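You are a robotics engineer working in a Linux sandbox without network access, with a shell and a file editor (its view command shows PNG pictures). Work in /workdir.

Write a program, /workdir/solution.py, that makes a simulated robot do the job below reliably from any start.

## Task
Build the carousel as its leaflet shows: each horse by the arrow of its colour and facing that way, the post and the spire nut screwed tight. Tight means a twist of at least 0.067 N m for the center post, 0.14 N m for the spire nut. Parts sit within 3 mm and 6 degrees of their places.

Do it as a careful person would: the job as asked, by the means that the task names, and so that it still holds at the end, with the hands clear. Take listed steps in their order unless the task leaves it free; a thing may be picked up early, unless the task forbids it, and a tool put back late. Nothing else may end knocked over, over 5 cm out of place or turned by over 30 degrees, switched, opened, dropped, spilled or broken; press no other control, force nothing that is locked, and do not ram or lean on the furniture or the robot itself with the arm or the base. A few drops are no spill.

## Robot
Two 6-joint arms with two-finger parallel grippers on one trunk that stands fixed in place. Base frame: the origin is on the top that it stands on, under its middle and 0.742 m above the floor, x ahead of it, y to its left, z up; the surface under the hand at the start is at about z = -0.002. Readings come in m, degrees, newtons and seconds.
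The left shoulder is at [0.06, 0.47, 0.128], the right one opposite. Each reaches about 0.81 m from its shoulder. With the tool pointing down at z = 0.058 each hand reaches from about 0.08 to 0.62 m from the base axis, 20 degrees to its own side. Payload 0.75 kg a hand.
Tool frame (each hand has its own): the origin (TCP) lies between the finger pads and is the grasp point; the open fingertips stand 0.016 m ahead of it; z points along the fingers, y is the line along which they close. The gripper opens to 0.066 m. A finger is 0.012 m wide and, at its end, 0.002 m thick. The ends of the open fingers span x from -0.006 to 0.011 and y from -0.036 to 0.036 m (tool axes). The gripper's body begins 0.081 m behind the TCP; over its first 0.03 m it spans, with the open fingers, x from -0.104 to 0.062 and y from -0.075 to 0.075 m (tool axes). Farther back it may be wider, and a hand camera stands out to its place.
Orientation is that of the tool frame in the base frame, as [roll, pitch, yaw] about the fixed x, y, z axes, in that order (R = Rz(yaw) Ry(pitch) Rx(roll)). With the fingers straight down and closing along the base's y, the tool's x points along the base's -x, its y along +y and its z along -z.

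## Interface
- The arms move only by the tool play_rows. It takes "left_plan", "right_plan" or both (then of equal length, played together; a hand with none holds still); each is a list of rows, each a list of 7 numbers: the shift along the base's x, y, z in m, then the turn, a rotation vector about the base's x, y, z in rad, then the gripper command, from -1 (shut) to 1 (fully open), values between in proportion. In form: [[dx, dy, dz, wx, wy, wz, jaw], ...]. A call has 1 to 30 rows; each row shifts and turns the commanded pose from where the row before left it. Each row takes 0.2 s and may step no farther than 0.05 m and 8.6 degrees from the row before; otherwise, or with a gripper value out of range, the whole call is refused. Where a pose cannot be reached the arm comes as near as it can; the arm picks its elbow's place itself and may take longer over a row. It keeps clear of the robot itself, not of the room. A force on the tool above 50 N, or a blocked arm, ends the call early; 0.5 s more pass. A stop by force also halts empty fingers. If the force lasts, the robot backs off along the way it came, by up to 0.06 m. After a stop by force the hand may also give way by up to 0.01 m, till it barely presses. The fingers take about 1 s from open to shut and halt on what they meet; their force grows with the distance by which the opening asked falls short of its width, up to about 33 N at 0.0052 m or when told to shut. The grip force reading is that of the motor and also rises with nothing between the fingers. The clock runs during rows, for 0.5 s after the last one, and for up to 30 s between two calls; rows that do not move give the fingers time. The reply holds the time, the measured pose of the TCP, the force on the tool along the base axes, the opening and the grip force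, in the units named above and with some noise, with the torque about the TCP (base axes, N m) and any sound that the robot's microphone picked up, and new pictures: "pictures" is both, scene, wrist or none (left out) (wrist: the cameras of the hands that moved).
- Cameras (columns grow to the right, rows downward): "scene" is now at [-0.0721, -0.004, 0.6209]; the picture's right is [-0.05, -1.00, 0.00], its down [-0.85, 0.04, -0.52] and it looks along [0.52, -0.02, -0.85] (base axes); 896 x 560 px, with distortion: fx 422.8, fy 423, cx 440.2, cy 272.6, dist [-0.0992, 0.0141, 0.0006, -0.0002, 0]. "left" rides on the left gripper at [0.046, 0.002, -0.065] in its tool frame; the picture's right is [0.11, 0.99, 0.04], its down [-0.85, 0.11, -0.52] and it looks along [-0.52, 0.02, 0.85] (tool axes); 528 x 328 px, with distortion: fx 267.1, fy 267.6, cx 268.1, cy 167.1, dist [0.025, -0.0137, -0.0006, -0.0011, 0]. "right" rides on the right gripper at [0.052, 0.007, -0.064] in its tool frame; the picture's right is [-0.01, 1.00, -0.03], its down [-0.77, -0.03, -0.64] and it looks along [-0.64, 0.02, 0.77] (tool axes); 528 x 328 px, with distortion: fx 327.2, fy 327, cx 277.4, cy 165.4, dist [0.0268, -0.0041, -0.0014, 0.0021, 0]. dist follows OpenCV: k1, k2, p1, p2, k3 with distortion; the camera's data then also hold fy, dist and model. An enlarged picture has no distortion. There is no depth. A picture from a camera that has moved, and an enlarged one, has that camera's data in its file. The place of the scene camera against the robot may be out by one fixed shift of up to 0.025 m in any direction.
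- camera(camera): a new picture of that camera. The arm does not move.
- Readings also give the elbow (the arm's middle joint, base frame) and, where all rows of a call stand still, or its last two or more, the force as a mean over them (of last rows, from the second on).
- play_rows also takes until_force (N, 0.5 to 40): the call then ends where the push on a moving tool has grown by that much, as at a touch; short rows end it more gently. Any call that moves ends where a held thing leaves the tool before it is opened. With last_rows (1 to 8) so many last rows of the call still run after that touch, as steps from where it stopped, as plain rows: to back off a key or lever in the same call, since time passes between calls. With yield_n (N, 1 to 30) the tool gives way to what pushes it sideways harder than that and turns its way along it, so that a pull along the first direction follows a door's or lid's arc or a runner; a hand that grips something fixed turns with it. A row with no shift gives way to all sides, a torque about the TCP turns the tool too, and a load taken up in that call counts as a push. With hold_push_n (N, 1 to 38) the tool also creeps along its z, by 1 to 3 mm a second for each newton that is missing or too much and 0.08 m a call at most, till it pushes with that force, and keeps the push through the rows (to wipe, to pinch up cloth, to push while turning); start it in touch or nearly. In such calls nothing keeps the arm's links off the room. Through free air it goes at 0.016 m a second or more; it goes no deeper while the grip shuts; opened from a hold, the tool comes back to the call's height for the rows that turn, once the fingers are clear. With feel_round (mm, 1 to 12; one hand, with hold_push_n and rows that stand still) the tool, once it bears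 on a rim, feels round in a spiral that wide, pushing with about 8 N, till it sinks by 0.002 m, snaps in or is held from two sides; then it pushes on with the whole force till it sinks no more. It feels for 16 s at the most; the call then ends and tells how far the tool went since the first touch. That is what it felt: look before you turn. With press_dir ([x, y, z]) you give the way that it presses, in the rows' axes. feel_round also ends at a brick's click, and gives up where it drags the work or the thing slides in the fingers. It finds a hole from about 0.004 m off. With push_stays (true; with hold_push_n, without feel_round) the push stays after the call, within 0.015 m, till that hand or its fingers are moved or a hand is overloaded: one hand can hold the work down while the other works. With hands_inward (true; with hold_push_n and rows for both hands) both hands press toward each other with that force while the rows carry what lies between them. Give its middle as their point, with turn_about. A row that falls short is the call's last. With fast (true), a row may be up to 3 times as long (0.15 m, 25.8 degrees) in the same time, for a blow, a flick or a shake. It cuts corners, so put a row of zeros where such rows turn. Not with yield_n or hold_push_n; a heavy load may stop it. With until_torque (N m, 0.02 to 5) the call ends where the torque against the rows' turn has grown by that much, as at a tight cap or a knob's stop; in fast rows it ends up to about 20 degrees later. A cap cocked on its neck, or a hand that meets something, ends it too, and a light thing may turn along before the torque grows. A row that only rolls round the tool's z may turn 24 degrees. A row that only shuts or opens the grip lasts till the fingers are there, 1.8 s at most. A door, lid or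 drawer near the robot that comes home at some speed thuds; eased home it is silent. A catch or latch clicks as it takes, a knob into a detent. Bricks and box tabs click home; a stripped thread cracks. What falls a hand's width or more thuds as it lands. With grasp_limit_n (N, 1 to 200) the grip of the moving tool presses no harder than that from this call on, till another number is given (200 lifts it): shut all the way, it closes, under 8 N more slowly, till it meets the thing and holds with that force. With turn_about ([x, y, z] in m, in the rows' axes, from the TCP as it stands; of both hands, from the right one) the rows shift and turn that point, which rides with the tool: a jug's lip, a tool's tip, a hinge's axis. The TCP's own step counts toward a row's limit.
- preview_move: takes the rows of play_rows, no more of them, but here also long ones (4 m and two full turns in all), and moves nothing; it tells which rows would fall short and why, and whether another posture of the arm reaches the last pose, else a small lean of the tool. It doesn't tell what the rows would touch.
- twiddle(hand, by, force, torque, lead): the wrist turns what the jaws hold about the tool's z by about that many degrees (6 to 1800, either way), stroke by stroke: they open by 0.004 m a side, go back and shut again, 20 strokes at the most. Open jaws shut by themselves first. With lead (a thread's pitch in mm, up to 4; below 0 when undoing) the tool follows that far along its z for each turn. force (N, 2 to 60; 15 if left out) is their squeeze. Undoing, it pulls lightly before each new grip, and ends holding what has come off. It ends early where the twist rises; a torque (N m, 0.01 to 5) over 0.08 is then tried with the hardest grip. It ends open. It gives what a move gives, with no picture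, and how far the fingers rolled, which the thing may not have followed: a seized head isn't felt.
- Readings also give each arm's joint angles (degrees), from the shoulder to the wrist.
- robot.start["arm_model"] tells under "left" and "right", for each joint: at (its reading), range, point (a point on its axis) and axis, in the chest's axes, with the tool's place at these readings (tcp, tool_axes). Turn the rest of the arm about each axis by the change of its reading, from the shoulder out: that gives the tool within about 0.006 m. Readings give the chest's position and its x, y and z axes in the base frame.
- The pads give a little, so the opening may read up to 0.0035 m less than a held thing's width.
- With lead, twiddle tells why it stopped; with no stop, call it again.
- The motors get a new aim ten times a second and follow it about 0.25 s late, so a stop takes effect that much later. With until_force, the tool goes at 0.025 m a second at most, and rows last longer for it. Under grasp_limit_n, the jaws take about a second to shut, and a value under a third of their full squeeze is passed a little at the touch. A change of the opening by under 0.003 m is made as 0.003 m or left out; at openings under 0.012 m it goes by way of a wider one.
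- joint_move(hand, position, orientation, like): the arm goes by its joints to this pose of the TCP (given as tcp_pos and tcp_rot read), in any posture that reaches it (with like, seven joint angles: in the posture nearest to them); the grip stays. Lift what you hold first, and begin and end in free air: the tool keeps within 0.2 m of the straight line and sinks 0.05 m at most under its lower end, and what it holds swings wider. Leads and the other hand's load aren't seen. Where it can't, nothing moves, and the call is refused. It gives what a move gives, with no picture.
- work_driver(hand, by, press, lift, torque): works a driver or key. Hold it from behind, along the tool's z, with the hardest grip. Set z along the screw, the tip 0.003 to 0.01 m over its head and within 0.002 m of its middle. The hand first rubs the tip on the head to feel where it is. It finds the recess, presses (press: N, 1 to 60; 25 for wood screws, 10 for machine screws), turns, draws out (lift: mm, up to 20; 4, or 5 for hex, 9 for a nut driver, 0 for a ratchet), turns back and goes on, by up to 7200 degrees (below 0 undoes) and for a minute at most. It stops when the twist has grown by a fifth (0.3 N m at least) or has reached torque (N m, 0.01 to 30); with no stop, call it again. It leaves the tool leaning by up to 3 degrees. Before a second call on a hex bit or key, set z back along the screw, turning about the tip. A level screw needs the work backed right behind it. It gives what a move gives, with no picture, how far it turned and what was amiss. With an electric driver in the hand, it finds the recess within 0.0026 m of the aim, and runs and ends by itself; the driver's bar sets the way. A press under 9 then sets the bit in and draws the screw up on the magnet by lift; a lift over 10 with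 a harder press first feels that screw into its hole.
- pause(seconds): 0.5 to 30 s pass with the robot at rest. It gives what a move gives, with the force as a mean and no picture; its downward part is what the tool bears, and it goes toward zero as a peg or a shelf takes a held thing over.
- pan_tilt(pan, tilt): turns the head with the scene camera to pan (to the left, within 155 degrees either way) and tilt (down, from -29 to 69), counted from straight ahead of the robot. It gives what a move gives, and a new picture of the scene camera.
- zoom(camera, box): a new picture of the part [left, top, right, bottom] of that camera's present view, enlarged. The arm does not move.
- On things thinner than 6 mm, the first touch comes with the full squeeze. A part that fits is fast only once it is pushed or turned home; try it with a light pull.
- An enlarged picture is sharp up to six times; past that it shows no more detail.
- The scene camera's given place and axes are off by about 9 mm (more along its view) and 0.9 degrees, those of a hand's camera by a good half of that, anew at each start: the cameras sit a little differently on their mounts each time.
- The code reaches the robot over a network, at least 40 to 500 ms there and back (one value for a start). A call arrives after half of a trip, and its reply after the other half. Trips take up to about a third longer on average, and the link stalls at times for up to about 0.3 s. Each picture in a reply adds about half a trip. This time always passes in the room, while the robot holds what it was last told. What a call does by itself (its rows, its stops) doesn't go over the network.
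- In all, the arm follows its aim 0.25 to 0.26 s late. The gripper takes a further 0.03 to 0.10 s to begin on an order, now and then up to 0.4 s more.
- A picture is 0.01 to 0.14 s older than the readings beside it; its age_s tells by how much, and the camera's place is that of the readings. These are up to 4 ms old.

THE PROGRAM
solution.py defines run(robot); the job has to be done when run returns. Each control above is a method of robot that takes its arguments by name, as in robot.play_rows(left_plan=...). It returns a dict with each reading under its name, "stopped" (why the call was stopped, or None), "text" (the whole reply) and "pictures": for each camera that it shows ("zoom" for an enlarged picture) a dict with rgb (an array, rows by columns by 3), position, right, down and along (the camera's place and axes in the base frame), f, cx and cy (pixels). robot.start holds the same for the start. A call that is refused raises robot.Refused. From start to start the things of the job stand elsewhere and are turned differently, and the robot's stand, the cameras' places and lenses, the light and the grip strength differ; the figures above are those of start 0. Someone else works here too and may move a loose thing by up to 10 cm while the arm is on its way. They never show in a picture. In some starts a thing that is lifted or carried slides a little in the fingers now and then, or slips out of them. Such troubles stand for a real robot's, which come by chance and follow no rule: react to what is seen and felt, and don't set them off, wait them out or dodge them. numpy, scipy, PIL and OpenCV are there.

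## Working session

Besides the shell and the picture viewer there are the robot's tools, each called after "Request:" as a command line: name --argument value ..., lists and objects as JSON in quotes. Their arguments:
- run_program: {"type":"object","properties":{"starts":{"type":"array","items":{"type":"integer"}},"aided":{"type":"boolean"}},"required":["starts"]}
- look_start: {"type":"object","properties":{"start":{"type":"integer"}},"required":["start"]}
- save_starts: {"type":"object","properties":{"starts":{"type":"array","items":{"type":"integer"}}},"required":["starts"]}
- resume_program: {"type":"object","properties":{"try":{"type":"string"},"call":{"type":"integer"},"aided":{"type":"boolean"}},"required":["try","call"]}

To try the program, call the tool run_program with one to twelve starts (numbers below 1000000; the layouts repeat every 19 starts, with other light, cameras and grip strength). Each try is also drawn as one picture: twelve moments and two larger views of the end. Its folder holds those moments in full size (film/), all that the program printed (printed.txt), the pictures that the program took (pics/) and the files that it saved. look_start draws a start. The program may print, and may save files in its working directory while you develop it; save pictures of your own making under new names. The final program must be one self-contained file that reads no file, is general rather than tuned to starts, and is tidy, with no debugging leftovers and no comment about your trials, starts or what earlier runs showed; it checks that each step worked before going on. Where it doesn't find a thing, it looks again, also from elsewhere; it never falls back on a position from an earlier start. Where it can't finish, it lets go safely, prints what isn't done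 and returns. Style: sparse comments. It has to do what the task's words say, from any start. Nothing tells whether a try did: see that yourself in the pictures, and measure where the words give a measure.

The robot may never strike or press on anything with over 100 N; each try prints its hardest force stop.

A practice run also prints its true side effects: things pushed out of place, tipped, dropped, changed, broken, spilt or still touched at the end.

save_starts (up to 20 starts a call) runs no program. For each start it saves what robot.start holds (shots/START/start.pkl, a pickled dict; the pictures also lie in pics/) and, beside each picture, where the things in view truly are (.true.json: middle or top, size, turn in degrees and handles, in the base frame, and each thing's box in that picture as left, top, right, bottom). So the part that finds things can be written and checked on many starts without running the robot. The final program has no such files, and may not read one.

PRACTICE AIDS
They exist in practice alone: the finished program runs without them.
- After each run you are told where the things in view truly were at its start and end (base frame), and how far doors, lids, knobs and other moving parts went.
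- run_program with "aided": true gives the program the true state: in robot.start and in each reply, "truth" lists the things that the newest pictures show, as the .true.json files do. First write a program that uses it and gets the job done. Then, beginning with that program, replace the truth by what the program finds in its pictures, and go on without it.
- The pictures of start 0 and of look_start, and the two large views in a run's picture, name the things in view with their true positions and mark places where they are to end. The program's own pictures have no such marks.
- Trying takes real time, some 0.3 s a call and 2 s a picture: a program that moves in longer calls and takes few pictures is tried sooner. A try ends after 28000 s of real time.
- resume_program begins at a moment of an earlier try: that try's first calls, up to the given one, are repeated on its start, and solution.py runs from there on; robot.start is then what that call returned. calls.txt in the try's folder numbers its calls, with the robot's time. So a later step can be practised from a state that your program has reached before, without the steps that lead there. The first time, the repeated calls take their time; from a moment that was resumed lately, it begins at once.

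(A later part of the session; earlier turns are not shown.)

```bash
cd /workdir && cat src/a_geom.py src/b_view.py src/c_shape.py src/e_fit.py
```

```text
import itertools

import cv2
import numpy as np
from scipy import ndimage
from scipy.linalg import block_diag
from scipy.optimize import least_squares, linear_sum_assignment
from scipy.sparse.csgraph import dijkstra
from scipy.spatial.transform import Rotation

DEG = np.pi / 180
MM = 1e-3
X, Y, Z = np.eye(3)


class Mishap(Exception):
    """A step didn't go as planned."""


# ---------------------------------------------------------------- geometry

def unit(v):
    v = np.asarray(v, float)
    return v / np.maximum(np.linalg.norm(v, axis=-1, keepdims=True), 1e-12)


def norm(v):
    return np.linalg.norm(v, axis=-1)


def wrap(a):
    return (a + np.pi) % (2 * np.pi) - np.pi


def rot(v):
    return cv2.Rodrigues(np.asarray(v, float))[0]


def rotvec(R):
    return Rotation.from_matrix(R).as_rotvec()


def rz(a):
    c, s = np.cos(a), np.sin(a)
    return np.array([[c, -s, 0], [s, c, 0], [0, 0, 1.]])


def ry(a):
    c, s = np.cos(a), np.sin(a)
    return np.array([[c, 0, s], [0, 1., 0], [-s, 0, c]])


def heading(a):
    return np.array([np.cos(a), np.sin(a), 0.])


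def pose(R=None, p=(0, 0, 0)):
    T = np.eye(4)
    if R is not None:
        T[:3, :3] = R
    T[:3, 3] = p
    return T


def inv(T):
    return pose(T[:3, :3].T, -T[:3, :3].T @ T[:3, 3])


def apply(T, P):
    return np.asarray(P, float) @ T[:3, :3].T + T[:3, 3]


def shifted(T, d):
    return pose(T[:3, :3], T[:3, 3] + d)


def nudged(T, x):
    """T shifted by x[:3] and turned about its own origin by x[3:6]."""
    return pose(rot(x[3:6]) @ T[:3, :3], T[:3, 3] + x[:3])


def offset(A, B):
    """The nudge that takes A to B."""
    return np.r_[B[:3, 3] - A[:3, 3], rotvec(B[:3, :3] @ A[:3, :3].T)]


def turned(T, v, about):
    R = rot(v)
    return pose(R, about - R @ about) @ T


def swing(a, b):
    """The shortest turn, as a rotation vector, from direction a to direction b."""
    c = np.cross(a, b)
    return unit(c) * np.arctan2(norm(c), np.dot(a, b))


def between(a, b, count):
    return [a + (b - a) * t for t in np.arange(1, count + 1) / count]


def yaw_of(T):
    return np.arctan2(T[1, 0], T[0, 0])


def tilt_of(T):
    return np.arccos(np.clip(T[2, 2], -1, 1))


# ---------------------------------------------------------------- kinematics

class Kinematics:
    """A six-joint arm with a spherical wrist, measured from the robot's own arm model."""
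    JOINTS = [0, 1, 3, 4, 5, 6]

    def __init__(self, start, side):
        model = start["arm_model"][side]
        points = np.array(model["point"]) + [0, 0, round(start["chest position"][2], 3)]
        mirror = np.sign(model["axis"][0][2])
        self.signs = np.array([mirror, 1, 1, mirror, 1, mirror])
        self.limits = np.array(model["range"])[self.JOINTS] * DEG
        self.shoulder = points[1]
        self.upper = norm(points[3] - points[1])
        self.bend = swing(Z, points[3] - points[1]) @ model["axis"][1] - model["at"][1] * DEG
        self.fore = norm(points[5] - points[3])
        self.hand = norm(np.subtract(model["tcp"], model["point"][5]))

    def chain(self, q):
        """Elbow, wrist and tool pose."""
        R = rz(q[0])
        elbow = self.shoulder + R @ ry(q[1] + self.bend)[:, 2] * self.upper
        R = R @ ry(q[1] + q[2])
        wrist = elbow + R[:, 2] * self.fore
        R = R @ rz(q[3]) @ ry(q[4]) @ rz(q[5])
        return elbow, wrist, pose(R, wrist + R[:, 2] * self.hand)

    def fk(self, q):
        return self.chain(q)[2]

    def jacobian(self, q, point):
        """How a point of the hand shifts and turns with each joint."""
        elbow, wrist, T = self.chain(q)
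        across, fore = heading(q[0] + np.pi / 2), unit(wrist - elbow)
        axes = np.array([Z, across, across, fore, rot(q[3] * fore) @ across, T[:3, 2]])
        levers = apply(T, point) - [self.shoulder, self.shoulder, elbow, wrist, wrist, wrist]
        return np.c_[np.cross(axes, levers), axes].T

    def weight(self, q):
        """The torque of the arm's own weight on each joint, roughly."""
        elbow, wrist, T = self.chain(q)
        out, across = heading(q[0]), heading(q[0] + np.pi / 2)
        hand = .78 * T[:3, 2] - .08 * T[:3, 0]
        fore = hand + 11.9 * (wrist - elbow)
        upper = fore + 20.7 * (elbow - self.shoulder)
        a, b = hand @ out, hand @ across
        return np.array([0, upper @ out, fore @ out, -b * np.sin(q[1] + q[2]),
                         a * np.cos(q[3]) + b * np.sin(q[3]) * np.cos(q[1] + q[2]), .08 * T[2, 1]])

    def ik(self, T):
        """Joint angles for a tool pose, with the elbow up and the wrist bent forward, or None."""
        w = T[:3, 3] - T[:3, 2] * self.hand - self.shoulder
        d = norm(w)
        c = (d * d - self.upper ** 2 - self.fore ** 2) / (2 * self.upper * self.fore)
        if not -1 < c < 1:
            return None
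        fold = np.arccos(c)
        lean = np.arccos(w[2] / d) - np.arctan2(self.fore * np.sin(fold), self.upper + self.fore * c)
        q0, q1, q2 = np.arctan2(w[1], w[0]), lean - self.bend, fold + self.bend
        M = (rz(q0) @ ry(q1 + q2)).T @ T[:3, :3]
        return np.array([q0, q1, q2, np.arctan2(M[1, 2], M[0, 2]), tilt_of(M), np.arctan2(M[2, 1], -M[2, 0])])

    def joints(self, reply, side):
        """Joint angles from a reply, refined by its finer readings of the tool and the elbow."""
        q0 = np.array(reply[side + "_joint angles"])[self.JOINTS] * DEG * self.signs
        R = Rotation.from_euler("xyz", reply[side + "_tcp_rot"], degrees=True).as_matrix()
        T = pose(R, reply[side + "_tcp_pos"])

        def misfit(q):
            elbow, _, tool = self.chain(q)
            d = offset(T, tool)
            return np.r_[(q - q0) / (.03 * DEG), d[:3] / 5e-5, d[3:] / (.03 * DEG),
                         (elbow - reply[side + "_elbow"]) / 5e-5]

        r = misfit(q0)
        J = np.array([(misfit(q0 + 1e-5 * e) - r) / 1e-5 for e in np.eye(6)]).T
        return q0 - np.linalg.lstsq(J, r, rcond=None)[0]


# ---------------------------------------------------------------- pictures

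class View:
    """A picture with its lens and the pose T of its camera (x right, y down, z along)."""
    slack = np.eye(3) * (.05 * MM) ** 2  # covariance of the camera's place

    def __init__(self, picture):
        self.rgb = np.ascontiguousarray(picture["rgb"])
        self.size = np.array(self.rgb.shape[1::-1])
        self.f = np.array([picture["f"], picture.get("fy", picture["f"])])
        self.c = np.array([picture["cx"], picture["cy"]]) - .5
        self.dist = np.array(picture.get("dist", np.zeros(5)), float)
        u, _, vt = np.linalg.svd(np.column_stack([picture[k] for k in ("right", "down", "along")]))
        self.told = pose(u @ vt, picture["position"])
        self.T = self.told

    @property
    def eye(self):
        return self.T[:3, 3]

    def loosen(self, across, along=1.5 * MM):
        ray = self.rays(self.size / 2)
        self.slack = self.slack + np.eye(3) * across ** 2 + np.outer(ray, ray) * along ** 2
        return self

    def shrink(self, factor):
        size = np.round(self.size / max(factor, 1)).astype(int)
        self.rgb = cv2.resize(self.rgb, size, interpolation=cv2.INTER_AREA)
        self.f, self.c, self.size = self.f * size / self.size, (self.c + .5) * size / self.size - .5, size

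    def project(self, P, T=None):
        P = apply(inv(self.T if T is None else T), P)
        xy = P[..., :2] / np.maximum(P[..., 2:], 1e-3)
        if self.dist.any():
            k1, k2, p1, p2, k3 = self.dist
            x, y = xy[..., 0], xy[..., 1]
            r = np.minimum(x * x + y * y, 2.5)
            g = 1 + r * (k1 + r * (k2 + r * k3))
            xy = np.stack([x * g + 2 * p1 * x * y + p2 * (r + 2 * x * x),
                           y * g + 2 * p2 * x * y + p1 * (r + 2 * y * y)], -1)
        return xy * self.f + self.c

    def rays(self, px):
        px = np.asarray(px, float)
        xy = ((px - self.c) / self.f).reshape(-1, 1, 2)
        if self.dist.any():
            xy = cv2.undistortPointsIter(xy, np.eye(3), self.dist, None, None, (3, 30, 1e-7))
        return unit(np.c_[xy[:, 0], np.ones(len(xy))] @ self.T[:3, :3].T).reshape(px.shape[:-1] + (3,))

    def on_level(self, px, z):
        d = self.rays(px)
        return self.eye + d * ((z - self.eye[2]) / np.minimum(d[..., 2], -1e-3))[..., None]

    def inside(self, px, margin=0):
        return np.all((px >= margin) & (px <= self.size - 1 - margin), -1)

    def sample(self, px, image=None):
        image = self.rgb if image is None else image
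        px = np.asarray(px, np.float32)
        flat = px.reshape(-1, 2)
        grid = np.resize(flat, (-(-len(flat) // 256), 256, 2))
        out = cv2.remap(image, grid, None, cv2.INTER_LINEAR, borderMode=cv2.BORDER_REPLICATE)
        return out.reshape(-1, *image.shape[2:])[:len(flat)].reshape(px.shape[:-1] + image.shape[2:]).astype(np.float32)


class Camera:
    def __init__(self, robot, name, arm=None):
        self.robot, self.name, self.arm = robot, name, arm
        self.lens = View(robot.start["pictures"][name])
        self.fix = np.eye(4)

    @property
    def T(self):
        return self.arm.T @ self.arm.mount if self.arm else self.lens.told @ self.fix

    def covers(self, P, margin=0):
        return (apply(inv(self.T), P)[..., 2] > .02) & self.lens.inside(self.lens.project(P, self.T), margin)

    def shot(self, points=None, margin=0):
        """A new picture, enlarged to the points and a margin round them if there are any."""
        zoom = 1
        if points is not None:
            T, size = self.T, self.lens.size
            px = self.lens.project(np.reshape(points, (-1, 1, 3)) + margin * np.vstack([T[:3, :2].T, -T[:3, :2].T]), T)
            low, high = np.clip([px.min((0, 1)), px.max((0, 1))], 0, size)
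            zoom = min(*size / (high - low + 1), 6)
        if zoom < 1.15:
            reply = self.robot.camera(camera=self.name)
        else:
            low = np.clip((low + high - size / zoom) / 2, 0, size - size / zoom)
            reply = self.robot.zoom(camera=self.name, box=[int(v) for v in (*low, *low + size / zoom)])
        view = View(*reply["pictures"].values())
        view.T, view.camera = self.T, self
        if points is not None:  # finer detail, such as threads, isn't in the shapes
            view.shrink(view.f[0] * .27 * MM / norm(np.reshape(points, (-1, 3)).mean(0) - view.eye))
        return view


# ---------------------------------------------------------------- shapes and their edges

class Lathe:
    """A solid of revolution. The profile (radius, height) runs from below, round the outside, to the top."""

    def __init__(self, profile, step=2., rings=None, lines=(), rough=.15):
        self.profile = np.array(profile, float)
        self.step, self.rough = step, rough
        self.rings = range(1, len(profile) - 1) if rings is None else rings
        self.lines = lines
        self.T = np.eye(4)
        d = np.diff(self.profile, axis=0)
        self.normals = unit(np.c_[d[:, 1], -d[:, 0]])

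    def edges(self, eye):
        circles = [(*self.profile[i], self.normals[max(i - 1, 0):i + 1]) for i in self.rings]
        for r, z, normals in circles + [(r, z, [(1, 0)]) for r, z in self.lines]:
            a = np.linspace(0, 2 * np.pi, int(np.clip(2 * np.pi * r / self.step, 20, 90)), endpoint=False)
            out = np.c_[np.cos(a), np.sin(a), 0 * a]
            P = r * out + z * Z
            facing = np.max([np.sum((n[0] * out + n[1] * Z) * unit(eye - P), 1) for n in normals], 0) > .03
            yield P[facing], np.cross(Z, out)[facing]
        for a, b, n in zip(self.profile, self.profile[1:], self.normals):
            c = (n[0] * a[0] - n[1] * (eye[2] - a[1])) / (n[0] * norm(eye[:2]) + 1e-9)
            if n[0] > .05 and abs(c) < .95 and norm(b - a) > 1.5:
                count = int(np.clip(norm(b - a) / self.step, 3, 30))
                rs, zs = (a + np.outer((np.arange(count) + .5) / count, b - a)).T
                for sign in (-1, 1):
                    out = heading(np.arctan2(eye[1], eye[0]) + sign * np.arccos(c))
                    P = np.outer(rs, out) + np.outer(zs, Z)
                    yield P, np.tile(unit(P[-1] - P[0]), (count, 1))

    def depth(self, P):
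        """Roughly how deep the points lie inside; below zero outside."""
        best = np.full(P.shape[:-1], -1e3)
        r, z = np.hypot(P[..., 0], P[..., 1]), P[..., 2]
        for a, b, n in zip(self.profile, self.profile[1:], self.normals):
            if n[0] > .05:
                side = (a[0] - r) * n[0] + (a[1] - z) * n[1]
                best = np.maximum(best, np.minimum(side, np.minimum(z - a[1], b[1] - z) + .1))
        return best


class Block:
    def __init__(self, low, high, step=2., rough=.2):
        self.mid, self.half = np.add(low, high) / 2, np.subtract(high, low) / 2
        self.step, self.rough = step, rough
        self.T = np.eye(4)

    def edges(self, eye):
        for i, a, b in itertools.product(range(3), (-1, 1), (-1, 1)):
            u, v, w = np.roll(np.eye(3), -i, 0)
            mid = self.mid + (a * v + b * w) * self.half
            count = int(2 * self.half[i] / self.step)
            if count > 1 and max(a * v @ unit(eye - mid), b * w @ unit(eye - mid)) > .05:
                t = (2 * np.arange(count) + 1) / count - 1
                yield mid + np.outer(t * self.half[i], u), np.tile(u, (count, 1))

    def depth(self, P):
        return np.min(self.half - np.abs(P - self.mid), -1)


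class Outline:
    """A flat figure on a top face."""
    depth = None
    rough = .15

    def __init__(self, corners, step=2.):
        self.corners = np.c_[corners, np.zeros(len(corners))]
        self.step = step
        self.T = np.eye(4)

    def edges(self, eye):
        for a, b in zip(self.corners, np.roll(self.corners, -1, 0)):
            count = max(1, int(norm(b - a) / self.step))
            if eye[2] > 0:
                yield a + np.outer((np.arange(count) + 1) / (count + 1), b - a), np.tile(unit(b - a), (count, 1))


def placed(piece, T):
    twin = object.__new__(type(piece))
    twin.__dict__.update(piece.__dict__, T=T @ piece.T)
    return twin


def limb(a, b, radii, y=0, rings=(), rough=.6):
    """A round piece from a to b, both given as (x, z)."""
    a, b = np.array([a[0], y, a[1]]), np.array([b[0], y, b[1]])
    profile = [(0, 0), *zip(radii, np.linspace(0, norm(b - a), len(radii))), (0, norm(b - a))]
    return placed(Lathe(profile, 2., rings, rough=rough), pose(rot(swing(Z, b - a)), a))


class Shape:
    """Pieces in the kit's nominal millimetres, each true to its 'rough'. Shape.mm is such a millimetre in metres."""
    mm = MM

    def __init__(self, *pieces):
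        self.pieces = pieces

    def depth(self, T, P):
        local = apply(inv(T), P) / self.mm
        return self.mm * np.max([p.depth(apply(inv(p.T), local)) for p in self.pieces if p.depth], 0)

    def hides(self, T, P, eye):
        steps = np.r_[.7, 1.5, 2.5, np.arange(4, 30, 2.), np.arange(30, 200, 4.)] * MM
        return self.depth(T, P[:, None] + steps[:, None] * unit(eye - P)[:, None]).max(1) > .15 * MM

    def edges(self, T, eye):
        """Visible edge points, their tangents and their roughness, in the shape's own frame."""
        local = apply(inv(T), eye) / self.mm
        found = [(apply(p.T, P), D @ p.T[:3, :3].T, np.full(len(P), p.rough))
                 for p in self.pieces for P, D in p.edges(apply(inv(p.T), local))]
        P, D, rough = (np.concatenate(a) for a in zip(*found))
        seen = ~self.hides(np.eye(4), P * self.mm, local * self.mm)
        return P[seen] * self.mm, D[seen], rough[seen] * self.mm


# ---------------------------------------------------------------- fitting shapes to pictures

class Sight:
    """The edges of one shape as one view should show them."""

    def __init__(self, shape, T, view, hidden=None):
        self.view = view
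        P, D, rough = shape.edges(T, view.eye)
        keep = view.inside(view.project(apply(T, P)), 3) & (apply(inv(view.T) @ T, P)[:, 2] > .02)
        if hidden and keep.any():
            keep[keep] = ~hidden(apply(T, P[keep]), view)
        keep &= keep.sum() > min(.1 * len(P), 15)
        self.P, self.D, self.rough = P[keep], D[keep], rough[keep]
        self.px_per_m = view.f[0] / max(norm(apply(T, P.mean(0)) - view.eye), .02) if len(P) else 1.

    def lay(self, T):
        px = self.view.project(apply(T, self.P))
        along = unit(self.view.project(apply(T, self.P + 1e-4 * self.D)) - px)
        return px, along[:, ::-1] * [1, -1]

    def probe(self, T, reach):
        """Collect the picture's edges that cross each point's normal within reach pixels."""
        self.px, self.n = self.lay(T)
        t = np.arange(-np.ceil(reach) - 1, np.ceil(reach) + 1.1, .5)
        e = edge_strength(self.view.sample(self.px[:, None] + t[:, None] * self.n[:, None], gradients(self.view)),
                          self.n[:, None])
        a, b, c = e[:, :-2], e[:, 1:-1], e[:, 2:]
        peak = (b > a) & (b >= c) & (b > .4 * ndimage.maximum_filter1d(b, 13, axis=1))
        best = np.argsort(-b * peak, 1)[:, :4]
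        place = t[1:-1] + .25 * (a - c) / np.minimum(a - 2 * b + c, -1e-9) * peak
        self.at = np.take_along_axis(place, best, 1)
        self.clear = np.take_along_axis(clearness(b) * peak, best, 1)

    def pull(self, T, sigma):
        """Each point's distance to its likely edge, the weight of that, and its change with a nudge of T."""
        W = apply(T, self.P)
        px = self.view.project(W)
        r = self.at - np.sum((px - self.px) * self.n, 1)[:, None]
        w = self.clear * np.exp(-.5 * (r / sigma) ** 2)
        total = w.sum(1) + 1e-9
        g = np.stack([np.sum((self.view.project(W + 1e-5 * e) - px) * self.n, 1) / 1e-5 for e in np.eye(3)], 1)
        return (w * r).sum(1) / total, np.minimum(total, 1), np.c_[g, np.cross(W - T[:3, 3], g)]


def gradients(view, shrink=1):
    """The colour structure tensor of a view, in units of its grain."""
    cache = view.__dict__.setdefault("tensors", {})
    if shrink not in cache:
        image = np.sqrt(view.rgb.astype(np.float32) + 8)
        if shrink > 1:
            image = cv2.resize(image, None, fx=1 / shrink, fy=1 / shrink, interpolation=cv2.INTER_AREA)
        image = cv2.GaussianBlur(image, (0, 0), .7)
        image = 2 * image - image.mean(2, keepdims=True)
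        gx, gy = cv2.Scharr(image, -1, 1, 0) / 32, cv2.Scharr(image, -1, 0, 1) / 32
        tensor = np.dstack([(gx * gx).sum(2), (gx * gy).sum(2), (gy * gy).sum(2)])
        cache[shrink] = tensor / np.float32(np.median(tensor[..., 0] + tensor[..., 2]) + .03 ** 2)
    return cache[shrink]


def edge_strength(tensor, n):
    x, y = n[..., 0], n[..., 1]
    across = tensor[..., 0] * x * x + 2 * tensor[..., 1] * x * y + tensor[..., 2] * y * y
    return np.sqrt(np.maximum(across - 2.5 * (tensor[..., 0] + tensor[..., 2] - across), 0))


def clearness(strength):
    return strength ** 3 / (strength ** 3 + 2.5 ** 3)


def edge_maps(view, shrink):
    """For twelve directions, how clearly an edge of that direction runs near each pixel."""
    cache = view.__dict__.setdefault("maps", {})
    if shrink not in cache:
        maps = []
        for i in range(12):
            e = edge_strength(gradients(view, shrink), heading(i * np.pi / 12).astype(np.float32))
            e = cv2.GaussianBlur(clearness(e / 1.5), (0, 0), 1)
            maps.append(e - .7 * cv2.GaussianBlur(e, (0, 0), 5))
        cache[shrink] = np.array(maps)
    return cache[shrink]


def slide(sight, T, reach, shrink):
    """Scores of the shape's outline shifted over the picture by up to reach shrunk pixels."""
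    maps = edge_maps(sight.view, shrink)
    px, n = sight.lay(T)
    bins = np.round(np.arctan2(n[:, 1], n[:, 0]) * 12 / np.pi).astype(int) % 12
    score = np.zeros((2 * reach + 1,) * 2, np.float32)
    for (x, y), k in zip(np.round((px + .5) / shrink - .5).astype(int) - reach, bins):
        part = maps[k, max(y, 0):max(y + 2 * reach + 1, 0), max(x, 0):max(x + 2 * reach + 1, 0)]
        score[max(-y, 0):, max(-x, 0):][:part.shape[0], :part.shape[1]] += part
    return score / max(len(px), 1)


def stiffness(shift, turn, axes=np.eye(3)):
    """Inverse covariance of a nudge from its standard deviations along the given axes."""
    A = np.kron(np.eye(2), axes)
    return A @ np.diag(np.r_[np.ones(3) * shift, np.ones(3) * turn] ** -2.) @ A.T


class Fit:
    """The pose of a shape that suits its edges in the views, and a prior belief, best.

    Each view may be out of place as its slack allows; shifts tells by how much the shape seems moved in it."""

    def __init__(self, shape, T, views, prior, reach=2 * MM, hidden=None, start=None):
        self.T = T if start is None else start
        self.shifts = np.zeros((len(views), 3))
        belief = block_diag(prior, *[np.linalg.inv(v.slack) for v in views])
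        for stages in ((1, .5), (.2, 0)):
            self.sights = [Sight(shape, shifted(self.T, d), v, hidden) for v, d in zip(views, self.shifts)]
            used = [(i, s) for i, s in enumerate(self.sights) if len(s.P) > 5]
            for stage in stages:
                for i, s in used:
                    s.wide = np.maximum(np.maximum(stage * reach / 2, s.rough) * s.px_per_m, 1.2)
                    s.probe(shifted(self.T, self.shifts[i]), 2.5 * s.wide.max())
                for k in (1, 1, .8, .7, .7):
                    H, g = belief.copy(), belief @ np.r_[offset(self.T, T), -self.shifts.ravel()]
                    for i, s in used:
                        r, s.weight, J = s.pull(shifted(self.T, self.shifts[i]), k * s.wide[:, None])
                        J, columns = np.c_[J, J[:, :3]], np.r_[0:6, 6 + 3 * i:9 + 3 * i]
                        W = s.weight / (1 + (s.rough * s.px_per_m) ** 2 + (k * s.wide) ** 2)
                        H[np.ix_(columns, columns)] += J.T @ (J * W[:, None])
                        g[columns] += J.T @ (W * r)
                    step = np.linalg.solve(H, g)
                    self.T, self.shifts = nudged(self.T, step), self.shifts + step[6:].reshape(-1, 3)
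        self.spread = np.linalg.inv(H)[:6, :6]
        self.slacks = [np.linalg.inv(H[i:i + 3, i:i + 3]) for i in range(6, len(H), 3)]
        self.supports = np.array([s.weight.sum() if len(s.P) > 5 else 0. for s in self.sights])
        self.shares = self.supports / [max(len(s.P), 1) for s in self.sights]
        self.support = self.supports.sum()
        self.count = sum(len(s.P) for s in self.sights)
        self.share = self.support / max(self.count, 1)
        d = offset(T, self.T)
        self.strain = d @ prior @ d

    def doubt(self, point=(0, 0, 0)):
        """Standard deviations of a point of the shape along the world's axes."""
        J = np.c_[np.eye(3), np.cross(np.eye(3), self.T[:3, :3] @ point).T]
        return np.sqrt(np.diag(J @ self.spread @ J.T))


def seek(shape, T, view, prior, reach, grain, variants=None, hidden=None, tries=3):
    """Search one view for the shape within reach of T, with edges blurred to grain, and fit the best finds."""
    finds = []
    for V in variants or [T]:
        sight = Sight(shape, V, view, hidden)
        if len(sight.P) > 10:
            shrink = int(np.clip(round(grain * view.f[0] / norm(T[:3, 3] - view.eye)), 1, 8))
            cells = int(reach * sight.px_per_m / shrink) + 1
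            score = slide(sight, V, cells, shrink)
            middle = apply(V, sight.P.mean(0))
            peaks = np.argwhere(score == ndimage.maximum_filter(score, 7))
            for y, x in sorted(peaks, key=lambda p: -score[tuple(p)])[:tries]:
                ray = view.rays(view.project(middle) + (np.array([x, y]) - cells) * shrink)
                across = (np.eye(3) - np.outer(ray, ray)) / (.1 * MM) ** 2
                step = np.linalg.solve(across + prior[:3, :3], across @ (view.eye - middle))
                finds.append((score[y, x], shifted(V, step)))
    finds.sort(key=lambda f: -f[0])
    starts = [V for score, V in finds[:tries] if score >= .7 * finds[0][0]] or [T]
    fits = [Fit(shape, T, [view], prior, 3 * grain, hidden, V) for V in starts]
    return max(fits, key=lambda f: f.share * f.support - .1 * f.strain)
```

```bash
cd /workdir && cat src/f_arm.py src/g_room.py src/h_kit.py
```

```text
# ---------------------------------------------------------------- an arm

class Arm:
    """Moves in true joint angles. The readings differ from them, and each joint hangs on its aim like on a spring."""
    OPEN = 66 * MM
    SPRING = np.array([1.85, 2.4, 4.4, .6, 1.7, .18]) / DEG
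    FRICTION = np.array([.35, 1.4, 1.3, .11, .37, .05])
    SAG = np.array([0, .15, .12, .6, .5, 0]) * DEG
    JITTER = np.array([.08, .16, .3, .12, .2, .17]) * DEG

    def __init__(self, robot, side):
        self.robot, self.side = robot, side
        self.kin = Kinematics(robot.start, side)
        self.errors = np.zeros((3, 6))  # of the camera's mount, of the joints' zeros, and their sag
        self.aim, self.doubt = np.zeros(6), 1e6
        self.note(robot.start)
        self.find_aim()
        self.bracket = inv(self.kin.fk(self.read)) @ View(robot.start["pictures"][side]).told
        heavy = np.array([0, 1, 1, 0, 0, 0])
        self.drags = np.c_[self.FRICTION, .15 * heavy, -.1 * heavy, np.zeros(6)]
        self.drag_doubts = np.array([np.diag([.3 * f, .05 * h, .05 * h, .1 * f]) ** 2 for f, h in zip(self.FRICTION, heavy)])
        self.opening = self.OPEN
        self.load = self.grasp = None

    def note(self, reply):
        self.reply = reply
        self.read = self.kin.joints(reply, self.side)
        self.gap = reply[self.side + "_finger_gap"]
        wrench = np.r_[reply.get(self.side + "_mean force", reply[self.side + "_force"]), reply[self.side + "_torque"]]
        self.torques = -wrench @ self.kin.jacobian(self.read, -self.kin.hand * Z)

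    def find_aim(self):
        """In free air the torques tell where the aim has drifted to."""
        surprise = self.read + self.torques / self.SPRING - self.aim
        self.doubt += max(np.mean((surprise / self.JITTER) ** 2) - 4, 0)
        self.doubt /= self.doubt + 1
        self.aim = self.aim + self.doubt * surprise

    def true(self, read):
        return read + self.errors[1] + self.errors[2] * self.kin.weight(read)

    def reading(self, q):
        read = q - self.errors[1]
        for _ in range(2):
            read = read + q - self.true(read)
        return read

    @property
    def q(self):
        return self.true(self.read)

    @property
    def T(self):
        return self.kin.fk(self.q)

    @property
    def mount(self):
        return nudged(self.bracket, self.errors[0])

    def solve(self, T, margin=5 * DEG):
        """True joint angles for a pose that keep off the limits, the stretched elbow and the straight wrist."""
        q = self.kin.ik(T)
        if q is None:
            return None
        low, high = self.kin.limits.T.copy()
        low[2], low[4] = self.kin.bend + 8 * DEG + margin, 12 * DEG + margin
        both = np.array([q, q - self.errors[1]])
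        return q if np.all((both > low + margin) & (both < high - margin)) else None

    def command(self, aim):
        return self.kin.fk(aim - self.SAG * self.kin.weight(aim))

    def send(self, aims, **options):
        """Play one row for each aim."""
        jaw = float(np.clip(2 * self.opening / self.OPEN - 1, -1, 1))
        rows, at = [], self.command(self.aim)
        for aim in aims:
            to = self.command(aim)
            step = offset(at, to)
            count = int(max(norm(step[:3]) / .049, norm(step[3:]) / (8.5 * DEG))) + 1
            if np.abs(step[:3]).max() < .08 * MM and np.abs(step[3:]).max() < .02 * DEG:
                step, to = 0 * step, at  # too short to be played, so it goes into the next row
            rows += [(step / count).tolist() + [jaw]] * count
            at = to
        self.doubt += .15 + (np.abs(aims[-1] - self.aim)[:5].max() / (6 * DEG)) ** 2
        self.aim = aims[-1]
        for part in np.array_split(rows, (len(rows) + 29) // 30):
            reply = self.robot.play_rows(**{self.side + "_plan": part.tolist()}, **options)
            if reply["stopped"]:
                break
        self.note(reply)
        if reply["stopped"]:
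            self.aim, self.doubt = self.read + self.torques / self.SPRING, 1e3
            raise Mishap(f"the {self.side} arm was {reply['stopped']}")

    def drag_terms(self, read, way):
        weight = self.kin.weight(read)
        return np.c_[way, way * np.abs(weight), weight, np.ones(6)]

    def drag(self, read, way):
        """The torques that it takes to move the joints that way through free air."""
        torques = np.sum(self.drag_terms(read, way) * self.drags, 1)
        return torques + self.load.kind.weight * self.kin.jacobian(read, 0 * Z)[2] if self.load else torques

    def learn_drag(self, way, moved):
        self.drag_doubts[:, 3, 3] += (self.FRICTION * (.03 + .1 * min(norm(moved), 1))) ** 2
        surprise = self.torques - self.drag(self.read, way)
        for j in np.flatnonzero((np.abs(way) > .6) & (way * moved > 2 * self.JITTER)):
            h, P = self.drag_terms(self.read, way)[j], self.drag_doubts[j]
            gain = P @ h / (h @ P @ h + (.2 * self.FRICTION[j]) ** 2)
            self.drags[j] += gain * surprise[j]
            P -= np.outer(gain, h @ P)

    def lead(self, path):
        """Aims that draw the joints along a path against their friction, and the way that each moves at the end."""
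        want = np.array([self.read] + [self.reading(q) for q in path])
        slack = (self.drag(self.read, np.ones(6)) - self.drag(self.read, np.zeros(6))) / self.SPRING
        needed = np.tanh(np.ptp(want, axis=0) / (.5 * self.JITTER))
        aims = []
        for a, b in zip(want, want[1:]):
            shaken = .65 * self.JITTER * np.log(np.minimum(len(want), 1 + self.JITTER / (np.abs(b - a) + 1e-9)))
            way = np.sign(b - a) * needed * np.clip(1 - shaken / slack, 0, 1)  # the jitter helps a slow joint along
            aims += [q + self.drag(q, way) / self.SPRING for q in ([b] if aims else [a, b])]
        return aims, way

    def follow(self, path, free=True):
        """Run through joint angles, a row each."""
        start = self.read
        aims, way = self.lead(path)
        self.send(aims + 2 * aims[-1:])
        if self.load and self.gap < self.load.kind.width * Shape.mm / 3:
            raise Mishap(f"the {self.load.name} has left the fingers")
        if free:
            self.find_aim()
            self.learn_drag(way, self.read - start)

    def press(self, point, force, poses):
        """Go through some poses while a point of the hand presses straight down, by some newtons more than the force."""
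        levers, path = -self.kin.jacobian(self.q, point)[2], [self.q] + self.path(poses)
        aims = self.lead(path)[0]
        for aim, q in zip(aims, map(self.reading, [self.q] + path)):
            aim[1] = q[1] + self.drag(q, np.ones(6))[1] / self.SPRING[1]
            aim += force * levers / self.SPRING
        self.send(aims + aims[-1:])

    def sweep(self, corners):
        """Go straight in joint space from corner to corner, easing in and out."""
        path, a = [], self.q
        for b in corners:
            poses = [self.kin.fk(q) for q in [a] + between(a, b, 6)]
            steps = np.array([offset(A, B) for A, B in zip(poses, poses[1:])])
            rows = int(6 * max(norm(steps[:, :3]).max() / .032, norm(steps[:, 3:]).max() / (5.5 * DEG))) + 3
            path += [a + (b - a) * t * t * (3 - 2 * t) for t in between(0, 1, rows)]
            a = b
        self.follow(path)

    def path(self, poses):
        path = [self.solve(T, 0) for T in poses]
        if any(q is None for q in path):
            raise Mishap(f"the {self.side} arm can't reach on")
        return path

    def glide(self, T, pace=6 * MM, free=True):
        """Go along a straight line, by pace each row."""
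        A = self.T
        step = offset(A, T)
        rows = int(max(norm(step[:3]), .08 * norm(step[3:])) / pace) + 1
        self.follow(self.path([nudged(A, step * t) for t in between(0, 1, rows)]), free)

    def settle(self, T, point, across, along, tries=6):
        """Edge a point of the hand up to where it is in pose T, to within so much across and along the vertical."""
        for _ in range(tries):
            miss = apply(T, point) - apply(self.T, point)
            if norm(miss[:2]) < across and abs(miss[2]) < along:
                return
            self.glide(T, 2 * MM)

    def grip(self, opening, force=200):
        self.opening = opening
        self.send([self.aim] * 2, grasp_limit_n=force)


# ---------------------------------------------------------------- keeping clear

def box(low, high):
    return pose(p=np.add(low, high) / 2), np.subtract(high, low) / 2, False


def can(radius, low, high):
    return pose(p=(0, 0, (low + high) / 2)), np.array([radius, radius, (high - low) / 2]), True


def rod(a, b, radius):
    return pose(rot(swing(Z, b - a)), (a + b) / 2), np.array([radius, radius, norm(b - a) / 2]), True


def stood(hull, T, mm):
    """The solids of a hull that is given in millimetres, at a pose."""
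    return [(T @ pose(A[:3, :3], A[:3, 3] * mm), half * mm, is_round) for A, half, is_round in hull]


def balls_of(solids):
    """Balls (x, y, z, radius) that about cover the outside of some solids."""
    balls = []
    for T, half, is_round in solids:
        r = half.min()
        xs, ys, zs = (np.linspace(r - h, h - r, int(np.ceil((h - r) / max(.6 * r, 4 * MM) - .2)) + 1) for h in half)
        if is_round:
            turns = np.linspace(0, 2 * np.pi, min(3 * len(xs) - 2, 24), endpoint=False)
            points = [xs[-1] * heading(a) + z * Z for a in turns for z in zs]
        else:
            points = list(itertools.product(xs, ys, zs))
        balls += [[*p, r] for p in apply(T, points)]
    return np.array(balls)


class Solids:
    """Boxes and cylinders on a table."""

    def __init__(self, solids, floor=-1.):
        self.axes = np.stack([T[:3, :3].T for T, _, _ in solids], -1)
        self.origin = np.stack([T[:3, 3] @ T[:3, :3] for T, _, _ in solids], -1)[:, None]
        self.half = np.stack([half for _, half, _ in solids], -1)[:, None]
        self.round = np.array([is_round for _, _, is_round in solids])
        self.floor = floor

    def distances(self, P, which=slice(None)):
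        x, y, z = np.abs(P @ self.axes[..., which] - self.origin[..., which])
        is_round = self.round[which]
        d = np.array([np.where(is_round, np.sqrt(x * x + y * y), x), np.where(is_round, 0, y), z]) - self.half[..., which]
        return np.sqrt(np.sum(np.maximum(d, 0) ** 2, 0)) + np.minimum(d.max(0), 0)

    def gap(self, P, radii, enough=.06):
        middle = P.mean(0)
        near = self.distances(middle[None])[0] < (norm(P - middle) + radii).max() + enough
        d = self.distances(P, near).min(1, initial=1.)
        return min((np.minimum(d, P[:, 2] - self.floor) - radii).min(), enough)

    def block(self, P, eye):
        """Which points have a solid on their line of sight, short of the camera's own housing."""
        start = P @ self.axes - self.origin
        along = unit(eye - P) @ self.axes + 1e-9
        sides = np.array([(-self.half - start) / along, (self.half - start) / along])
        enter, leave = sides.min(0), sides.max(0)
        a, b = np.sum(along[:2] ** 2, 0), np.sum(along[:2] * start[:2], 0)
        spread = b * b - a * (np.sum(start[:2] ** 2, 0) - self.half[0] ** 2)
        chord = np.where(self.round, np.sign(spread) * np.sqrt(np.abs(spread)) / a, np.inf)
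        enter = np.maximum(np.maximum(enter.max(0), -b / a - chord), MM)
        leave = np.minimum(np.minimum(leave.min(0), -b / a + chord), norm(eye - P)[:, None] - .025)
        return np.any(enter < leave, 1)


def finger_balls():
    balls = []
    for z in (15, 11, 7, 2, -4, -11, -19, -28, -39, -52, -68):
        wide, r = np.interp(z, [-55, 16], [30, 6]), np.interp(z, [-55, 16], [13.5, 1])
        balls += [(x, r, z, r) for x in np.linspace(r - wide, wide - r, 4)]
    return np.array(balls) * MM


FINGER = finger_balls()
HAND = [box((-26, -77, -110), (22, 77, -79)), box((-114, -26, -160), (-56, 26, -96)),
        box((-60, -30, -170), (30, 30, -108)), box((20, -9, -94), (68, 15, -68))]
HAND_BALLS = balls_of(stood(HAND, np.eye(4), MM)) + [0, 0, 0, 3 * MM]
MAST = [can(.065, 0, .05), rod(np.array([.01, 0, 0]), np.array([-.055, 0, .35]), .03)]
HEAD = [rod(np.array([-.055, 0, .35]), np.array([-.1, 0, .6]), .03), box((-.17, -.07, .55), (-.03, .07, .68))]


def pedestal(arm):
    return stood([can(75, -130, 20), box((-200, -105, -130), (105, 105, -118)), box((-200, -60, -130), (0, 60, -60))],
                 pose(p=arm.kin.shoulder), MM)


class Space:
    """The room that one arm has, with its fingers at some opening and perhaps a load (balls in the tool frame)."""

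    def __init__(self, arm, solids, opening, load=None):
        self.arm, self.solids = arm, solids
        finger = FINGER + [0, opening / 2, 0, 0]
        self.balls = np.vstack([HAND_BALLS, finger, finger * [1, -1, 1, 1]] + ([] if load is None else [load]))

    def gaps(self, q):
        """The gap at the fingertips, and that at all the rest."""
        tips = self.balls[:, 2] > -12 * MM
        P = apply(self.arm.kin.fk(q), self.balls[tips, :3])
        return self.solids.gap(P, self.balls[tips, 3], .01), self.gap(q, ~tips)

    def gap(self, q, which=slice(None)):
        shoulder = self.arm.kin.shoulder
        elbow, wrist, T = self.arm.kin.chain(q)
        P, radii = apply(T, self.balls[which, :3]), self.balls[which, 3]
        links = np.array(between(shoulder, elbow, 6)[1:] + between(elbow, wrist, 7))
        gap = min(self.solids.gap(P, radii), self.solids.gap(links, .048))
        if norm(P - shoulder).min() < .3:
            gap = min(gap, Solids(pedestal(self.arm) + [rod(shoulder, elbow, .045)]).gap(P, radii))
        return min(gap, .1 * max(80 * DEG - q[4], 165 * DEG - abs(q[5])))  # the hand's bracket by the forearm

    def passes(self, a, b, margin):
        """Whether the straight way in joint space is free. Its ends may be nearer to things than the margin."""
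        length = np.abs(b - a) @ [.5, .5, .4, .25, .25, .12] + 1e-6
        first, last = self.gap(a), self.gap(b)
        s = 0.
        while s < length:
            gap = self.gap(a + (b - a) * s / length)
            if gap < min(margin, first - 2 * MM + .04 * s, last - 2 * MM + .04 * (length - s)):
                return False
            s += max(gap, 8 * MM)
        return True

    def route(self, a, b, margin):
        """Corners of a free way from a to b, or None."""
        if self.passes(a, b, margin):
            return [b]
        random = np.random.default_rng(0)
        spread = np.array([.25, .3, .3, .2, .3, .3])
        low, high = self.arm.kin.limits.T + [[12 * DEG], [-12 * DEG]]
        low[[2, 4]] = 35 * DEG, 25 * DEG
        nodes, free = [a, b], {(0, 1): False}
        for wide in (.4, .8, 1.5):
            for t in np.tile([0, 0, .25, .5, .75, 1, 1], 4):
                q = np.clip(a + (b - a) * t + wide * (spread * random.normal(size=6) - [0, .4, 0, 0, 0, 0]), low, high)
                if self.gap(q) > margin:
                    nodes.append(q)
            lengths = norm((np.array(nodes)[:, None] - nodes) * [1, 1, .8, .4, .4, .3]) + .15
            while True:
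                for (i, j), ok in free.items():
                    lengths[i, j] = lengths[j, i] = lengths[i, j] * ok
                before = dijkstra(lengths, indices=1, return_predecessors=True)[1]
                if before[0] < 0:
                    break
                way = [0]
                while way[-1] != 1:
                    way.append(before[way[-1]])
                for leg in map(tuple, map(sorted, zip(way, way[1:]))):
                    if leg not in free:
                        free[leg] = self.passes(nodes[leg[0]], nodes[leg[1]], margin)
                    if not free[leg]:
                        break
                else:
                    return [nodes[i] for i in way[1:]]
        return None


# ---------------------------------------------------------------- the kit

COLOURS = ["black", "pink", "green", "white", "blue", "yellow"]
HORSES = [colour + " horse" for colour in ("green", "pink", "black", "yellow", "blue", "white")]
THINGS = ["base", "leaflet", "rack", *HORSES, "holder", "post", "canopy", "disc", "drum", "collar", "nut"]
ARROW = [(60, -16), (66, -16), (66, 4), (70, 4), (63, 18), (56, 4), (60, 4)]
SLOT = [(49.65, -5.3), (54.2, -5.3), (54.2, 5.3), (49.65, 5.3)]
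MARKS = [placed(Outline(c, 2.5), pose(rz(i * 60 * DEG))) for i in range(6) for c in (ARROW, SLOT)]
PLATFORM = Shape(Lathe([(75.35, -11), (75.35, 0), (0, 0)]), *MARKS)
STUD = Shape(Lathe([(0, 0), (3.8, 0), (3.8, 10.6), (3.1, 12), (0, 12)], 1., (1, 3), rough=.25))
POST = Shape(Lathe([(0, 0), (8.1, 0), (8.1, 30), (8.1, 102), (6.3, 104), (3, 104), (3, 161), (2.8, 161.1), (2.8, 171),
                    (2, 172.3), (0, 172.3)], 1.5, (1, 5, 9)))
DRUM = Shape(Lathe([(0, 0), (8.8, 0), (19.4, 0), (19.4, 103), (8.8, 103), (0, 103)],
                   lines=[(19.5, z) for z in (5.2, 11.2, 91.8, 97.8)], rough=.2))
DISC = Shape(Lathe([(0, 0), (77.4, 0), (77.4, 16.1), (11.2, 16.1), (11.2, 33.8), (3.6, 33.8), (0, 33.8)], 1.5, rough=.2))
CANOPY = Shape(Lathe([(0, 0), (72.3, 0), (12, 31.9), (12, 44), (3.6, 44), (0, 44)], 1.5, rough=.2))
COLLAR = Shape(Lathe([(0, 0), (4.5, 0), (13.7, 0), (14.2, 1.2), (14.2, 11.1), (13.7, 12.3), (4.5, 12.3), (0, 12.3)],
                     1.2, (1, 2, 5, 6), rough=.2))
NUT = Shape(Lathe([(0, 0), (3.4, 0), (11.7, 0), (11.7, 11.4), (6.4, 15), (9.7, 21), (9.5, 23.6), (3.8, 29), (1, 37.3),
                   (0, 37.3)], 1., (1, 2, 3, 6), rough=.25))
HORSE = Shape(
    Block((-4.9, -1.9, -10), (4.9, 1.9, 1), 1.), Block((-7.9, -4.9, 0), (7.9, 4.9, 3), 1.),
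    Lathe([(0, 3), (2, 3), (2, 39), (2, 52), (2, 86.8), (0, 86.8)], 1.5, ()),
    limb((-6, 45.4), (4.6, 45.2), (6.8, 6.8), rings=(1, 2), rough=.4),
    limb((-6, 45.5), (-17.7, 46.3), (6.1, 5.2, 3.8, 1.5)), limb((4.6, 45.3), (15.3, 45.5), (6.1, 5.9, 4.8, 1.8)),
    limb((10.5, 48.5), (16.5, 63), (4.3, 2.6)), limb((18.3, 62.3), (24.8, 55.5), (2.6, 1.8)),
    limb((6, 50.7), (15, 65.7), (.5, 1.7, 1.7, .8)), limb((-16, 48.7), (-21, 48.8), (1.3, 1.4)),
    limb((-21.3, 49), (-23.2, 35.5), (1.3, 1.8, .7)),
    *[limb(a, b, radii, y) for y in (-3.8, 3.8) for a, b, radii in (
        ((10, 42.5), (18.5, 39), (2.6, 2)), ((18, 39), (16.4, 28.8), (1.6, 1.1)),
        ((-11.5, 43.5), (-13, 34.5), (2.8, 2)), ((-13, 34.5), (-19 - y / 2, 25), (1.6, 1.1)))])


TIP = Lathe([(0, 135), (3, 135), (3, 161), (2.8, 161.1), (2.8, 171), (2, 172.3), (0, 172.3)], .6, (5,))
RACK = Shape(Block((-138.5, -30.8, 0), (138.5, 30.8, 18.3), 4., .5))
HOLDER = Shape(Block((-30.7, -30.7, 0), (30.7, 30.7, 30.8), 2., .5))
SLANT = pose(ry(29 * DEG))
LEAFLET = Shape(placed(Block((0, -212, 0), (2, 212, 300)), SLANT))


class Kind:
    """A kind of thing. It can rest on the table in some poses, and looks the same after a share of a turn, or any (0).

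    A part is gripped across a width, with the fingertips at a height and a way past its axis."""

    def __init__(self, shape, hull, tints, symmetry=0., rests=(pose(),), grip=(0, 0, 0), weight=.1):
        self.shape, self.hull, self.tints, self.rests, self.weight = shape, hull, tints.split(), rests, weight
        self.symmetry, self.is_round = symmetry, not symmetry
        self.width, self.tips, self.past = grip
        self.top = max(T[2, 3] + half[2] for T, half, _ in hull)

    @property
    def opening(self):
        return self.width * Shape.mm + 12 * MM

    def fills(self, gap):
        return abs(gap + MM - self.width * Shape.mm) < 2 * MM + .07 * gap


def lying(turn, height):
    return pose(rot(turn * DEG), height * Z)


KINDS = {
    "base": Kind(PLATFORM, [can(81, -59, -11), can(76, -11, 0), can(4, 0, 12),
                            rod(70 * heading(-30 * DEG) - 30 * Z, 98 * heading(-30 * DEG) - 30 * Z, 16)],
                 "wood red", 1 / 6, [pose(p=59 * Z)]),
    "leaflet": Kind(LEAFLET, [(SLANT @ pose(p=(22, 0, 155)), np.array([32, 240, 175]), False)], "cream", 1),
    "rack": Kind(RACK, [box((-139, -31, 0), (139, 31, 18.3))], "wood", 1 / 2),
    "holder": Kind(HOLDER, [box((-31, -31, 0), (31, 31, 31))], "wood", 1 / 4),
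    "post": Kind(POST, [can(8.2, 0, 104), can(3.2, 104, 173)], "brass", 0, [pose(), lying(90 * Y, 8.1)], (16.2, 87, 10), 1.5),
    "horse": Kind(HORSE, [box((-25, -7, 24), (21, 7, 53)), box((10, -4, 53), (27, 4, 67)), can(2.2, 3, 87),
                          box((-8, -5, -10), (8, 5, 3))], "brass red", 1, [lying(88 * X, 5), lying(-88 * X, 5)], (4, 70, 9)),
    "drum": Kind(DRUM, [can(19.6, 0, 103)], "cream brass", 0, [pose(), lying(90 * Y, 19.4)], (38.8, 86, 9), .5),
    "disc": Kind(DISC, [can(77.5, 0, 16), can(11.3, 16, 34)], "cream", grip=(22.4, 19.5, 9), weight=.8),
    "canopy": Kind(CANOPY, [can(72.5 - 7.5 * i, max(4 * i - 3, 0), 4 * i + 1) for i in range(8)] + [can(12, 29, 44)],
                   "red cream", grip=(23.5, 33.5, 6), weight=.5),
    "collar": Kind(COLLAR, [can(14.3, 0, 12.3)], "teal", 0, [pose(), lying(90 * Y, 14.2)], (28, 2.5, 5)),
    "nut": Kind(NUT, [can(11.8, 0, 12), can(9.7, 12, 27), can(3, 27, 37.3)], "brass", 0, [pose(), lying(99 * Y, 11.7)],
                (23.2, 2.5, 5), .3)}


class Grasp:
    """A tool pose T in the frame of a part, whose axis crosses the tool's at the pinch. Going back clears the part."""

    def __init__(self, kind, azimuth, lean, roll):
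        steep = lean < 55 * DEG
        past = kind.past if steep else min(kind.past, 3.5 + kind.width / 8)
        rise = max(past * np.cos(lean), past * np.sin(lean) / 3) + 6 * np.sin(lean)
        self.pinch = (16 - past) * MM * Z
        self.T = leaning((kind.tips * Shape.mm + rise * MM) * Z, azimuth, lean, roll) @ pose(p=-self.pinch)
        self.back = pose(p=-np.clip(steep * (kind.top - kind.tips) * Shape.mm / np.cos(lean) + .02, .045, .12) * Z)


class Thing:
    """Something on the table. Its pose follows the hand or the other thing that carries it."""

    def __init__(self, name):
        self.name, self.kind = name, KINDS[name.split()[-1]]
        self.carrier, self.local = None, np.eye(4)
        self.found = False
        self.sunk = 0.  # how far it must be lifted to come free
        self.headed = []  # where it may have ended up after it was taken

    @property
    def T(self):
        return self.carrier.T @ self.local if self.carrier else self.local

    @T.setter
    def T(self, T):
        self.local = inv(self.carrier.T) @ T if self.carrier else T

    def pass_to(self, carrier, sunk=0.):
        T = self.T
        self.carrier, self.sunk = carrier, sunk
        self.T = T

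    def solids(self, T=None):
        return stood(self.kind.hull, self.T if T is None else T, Shape.mm)

    def belief(self, shift, lift, tilt, yaw):
        """How firmly its pose is known. A round thing's turn about its own axis stays as it is."""
        H = stiffness([shift, shift, lift], [tilt, tilt, yaw])
        H[3:, 3:] += 1e8 * self.kind.is_round * np.outer(self.T[:3, 2], self.T[:3, 2])
        return H

    def points(self):
        """Points that span it."""
        return np.vstack([apply(A, np.vstack([np.diag(half), -np.diag(half)])) for A, half, _ in self.solids()])


class Place:
    """Where a part rests on a holder, or on the table. The part comes free that many millimetres higher up.

    Its fit gets close at the height of entry. The marks are a shape, in the holder's frame, that shows the place."""

    def __init__(self, holder, local, free=0, entry=None, marks=None, marked=()):
        self.holder, self.local = holder, local
        self.free, self.entry = free * Shape.mm, (free if entry is None else entry) * Shape.mm
        self.marks, self.marked = marks or holder and holder.kind.shape, [holder, *marked]

    @property
    def T(self):
        return self.holder.T @ pose(self.local[:3, :3], self.local[:3, 3] * Shape.mm) if self.holder else self.local

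    def holds(self, part, slack=2.5 * MM):
        miss = offset(self.T, part.T)
        turn = norm(swing(self.T[:3, 2], part.T[:3, 2]) if part.kind.is_round else miss[3:])
        return part.carrier is self.holder and norm(miss[:2]) < 2.5 * MM and abs(miss[2]) < slack and turn < 5 * DEG


STACK = {"drum": 0, "disc": 91.4, "canopy": 108.2, "collar": 152.3, "nut": 164.3}
ROD_TOP = 172.3
```

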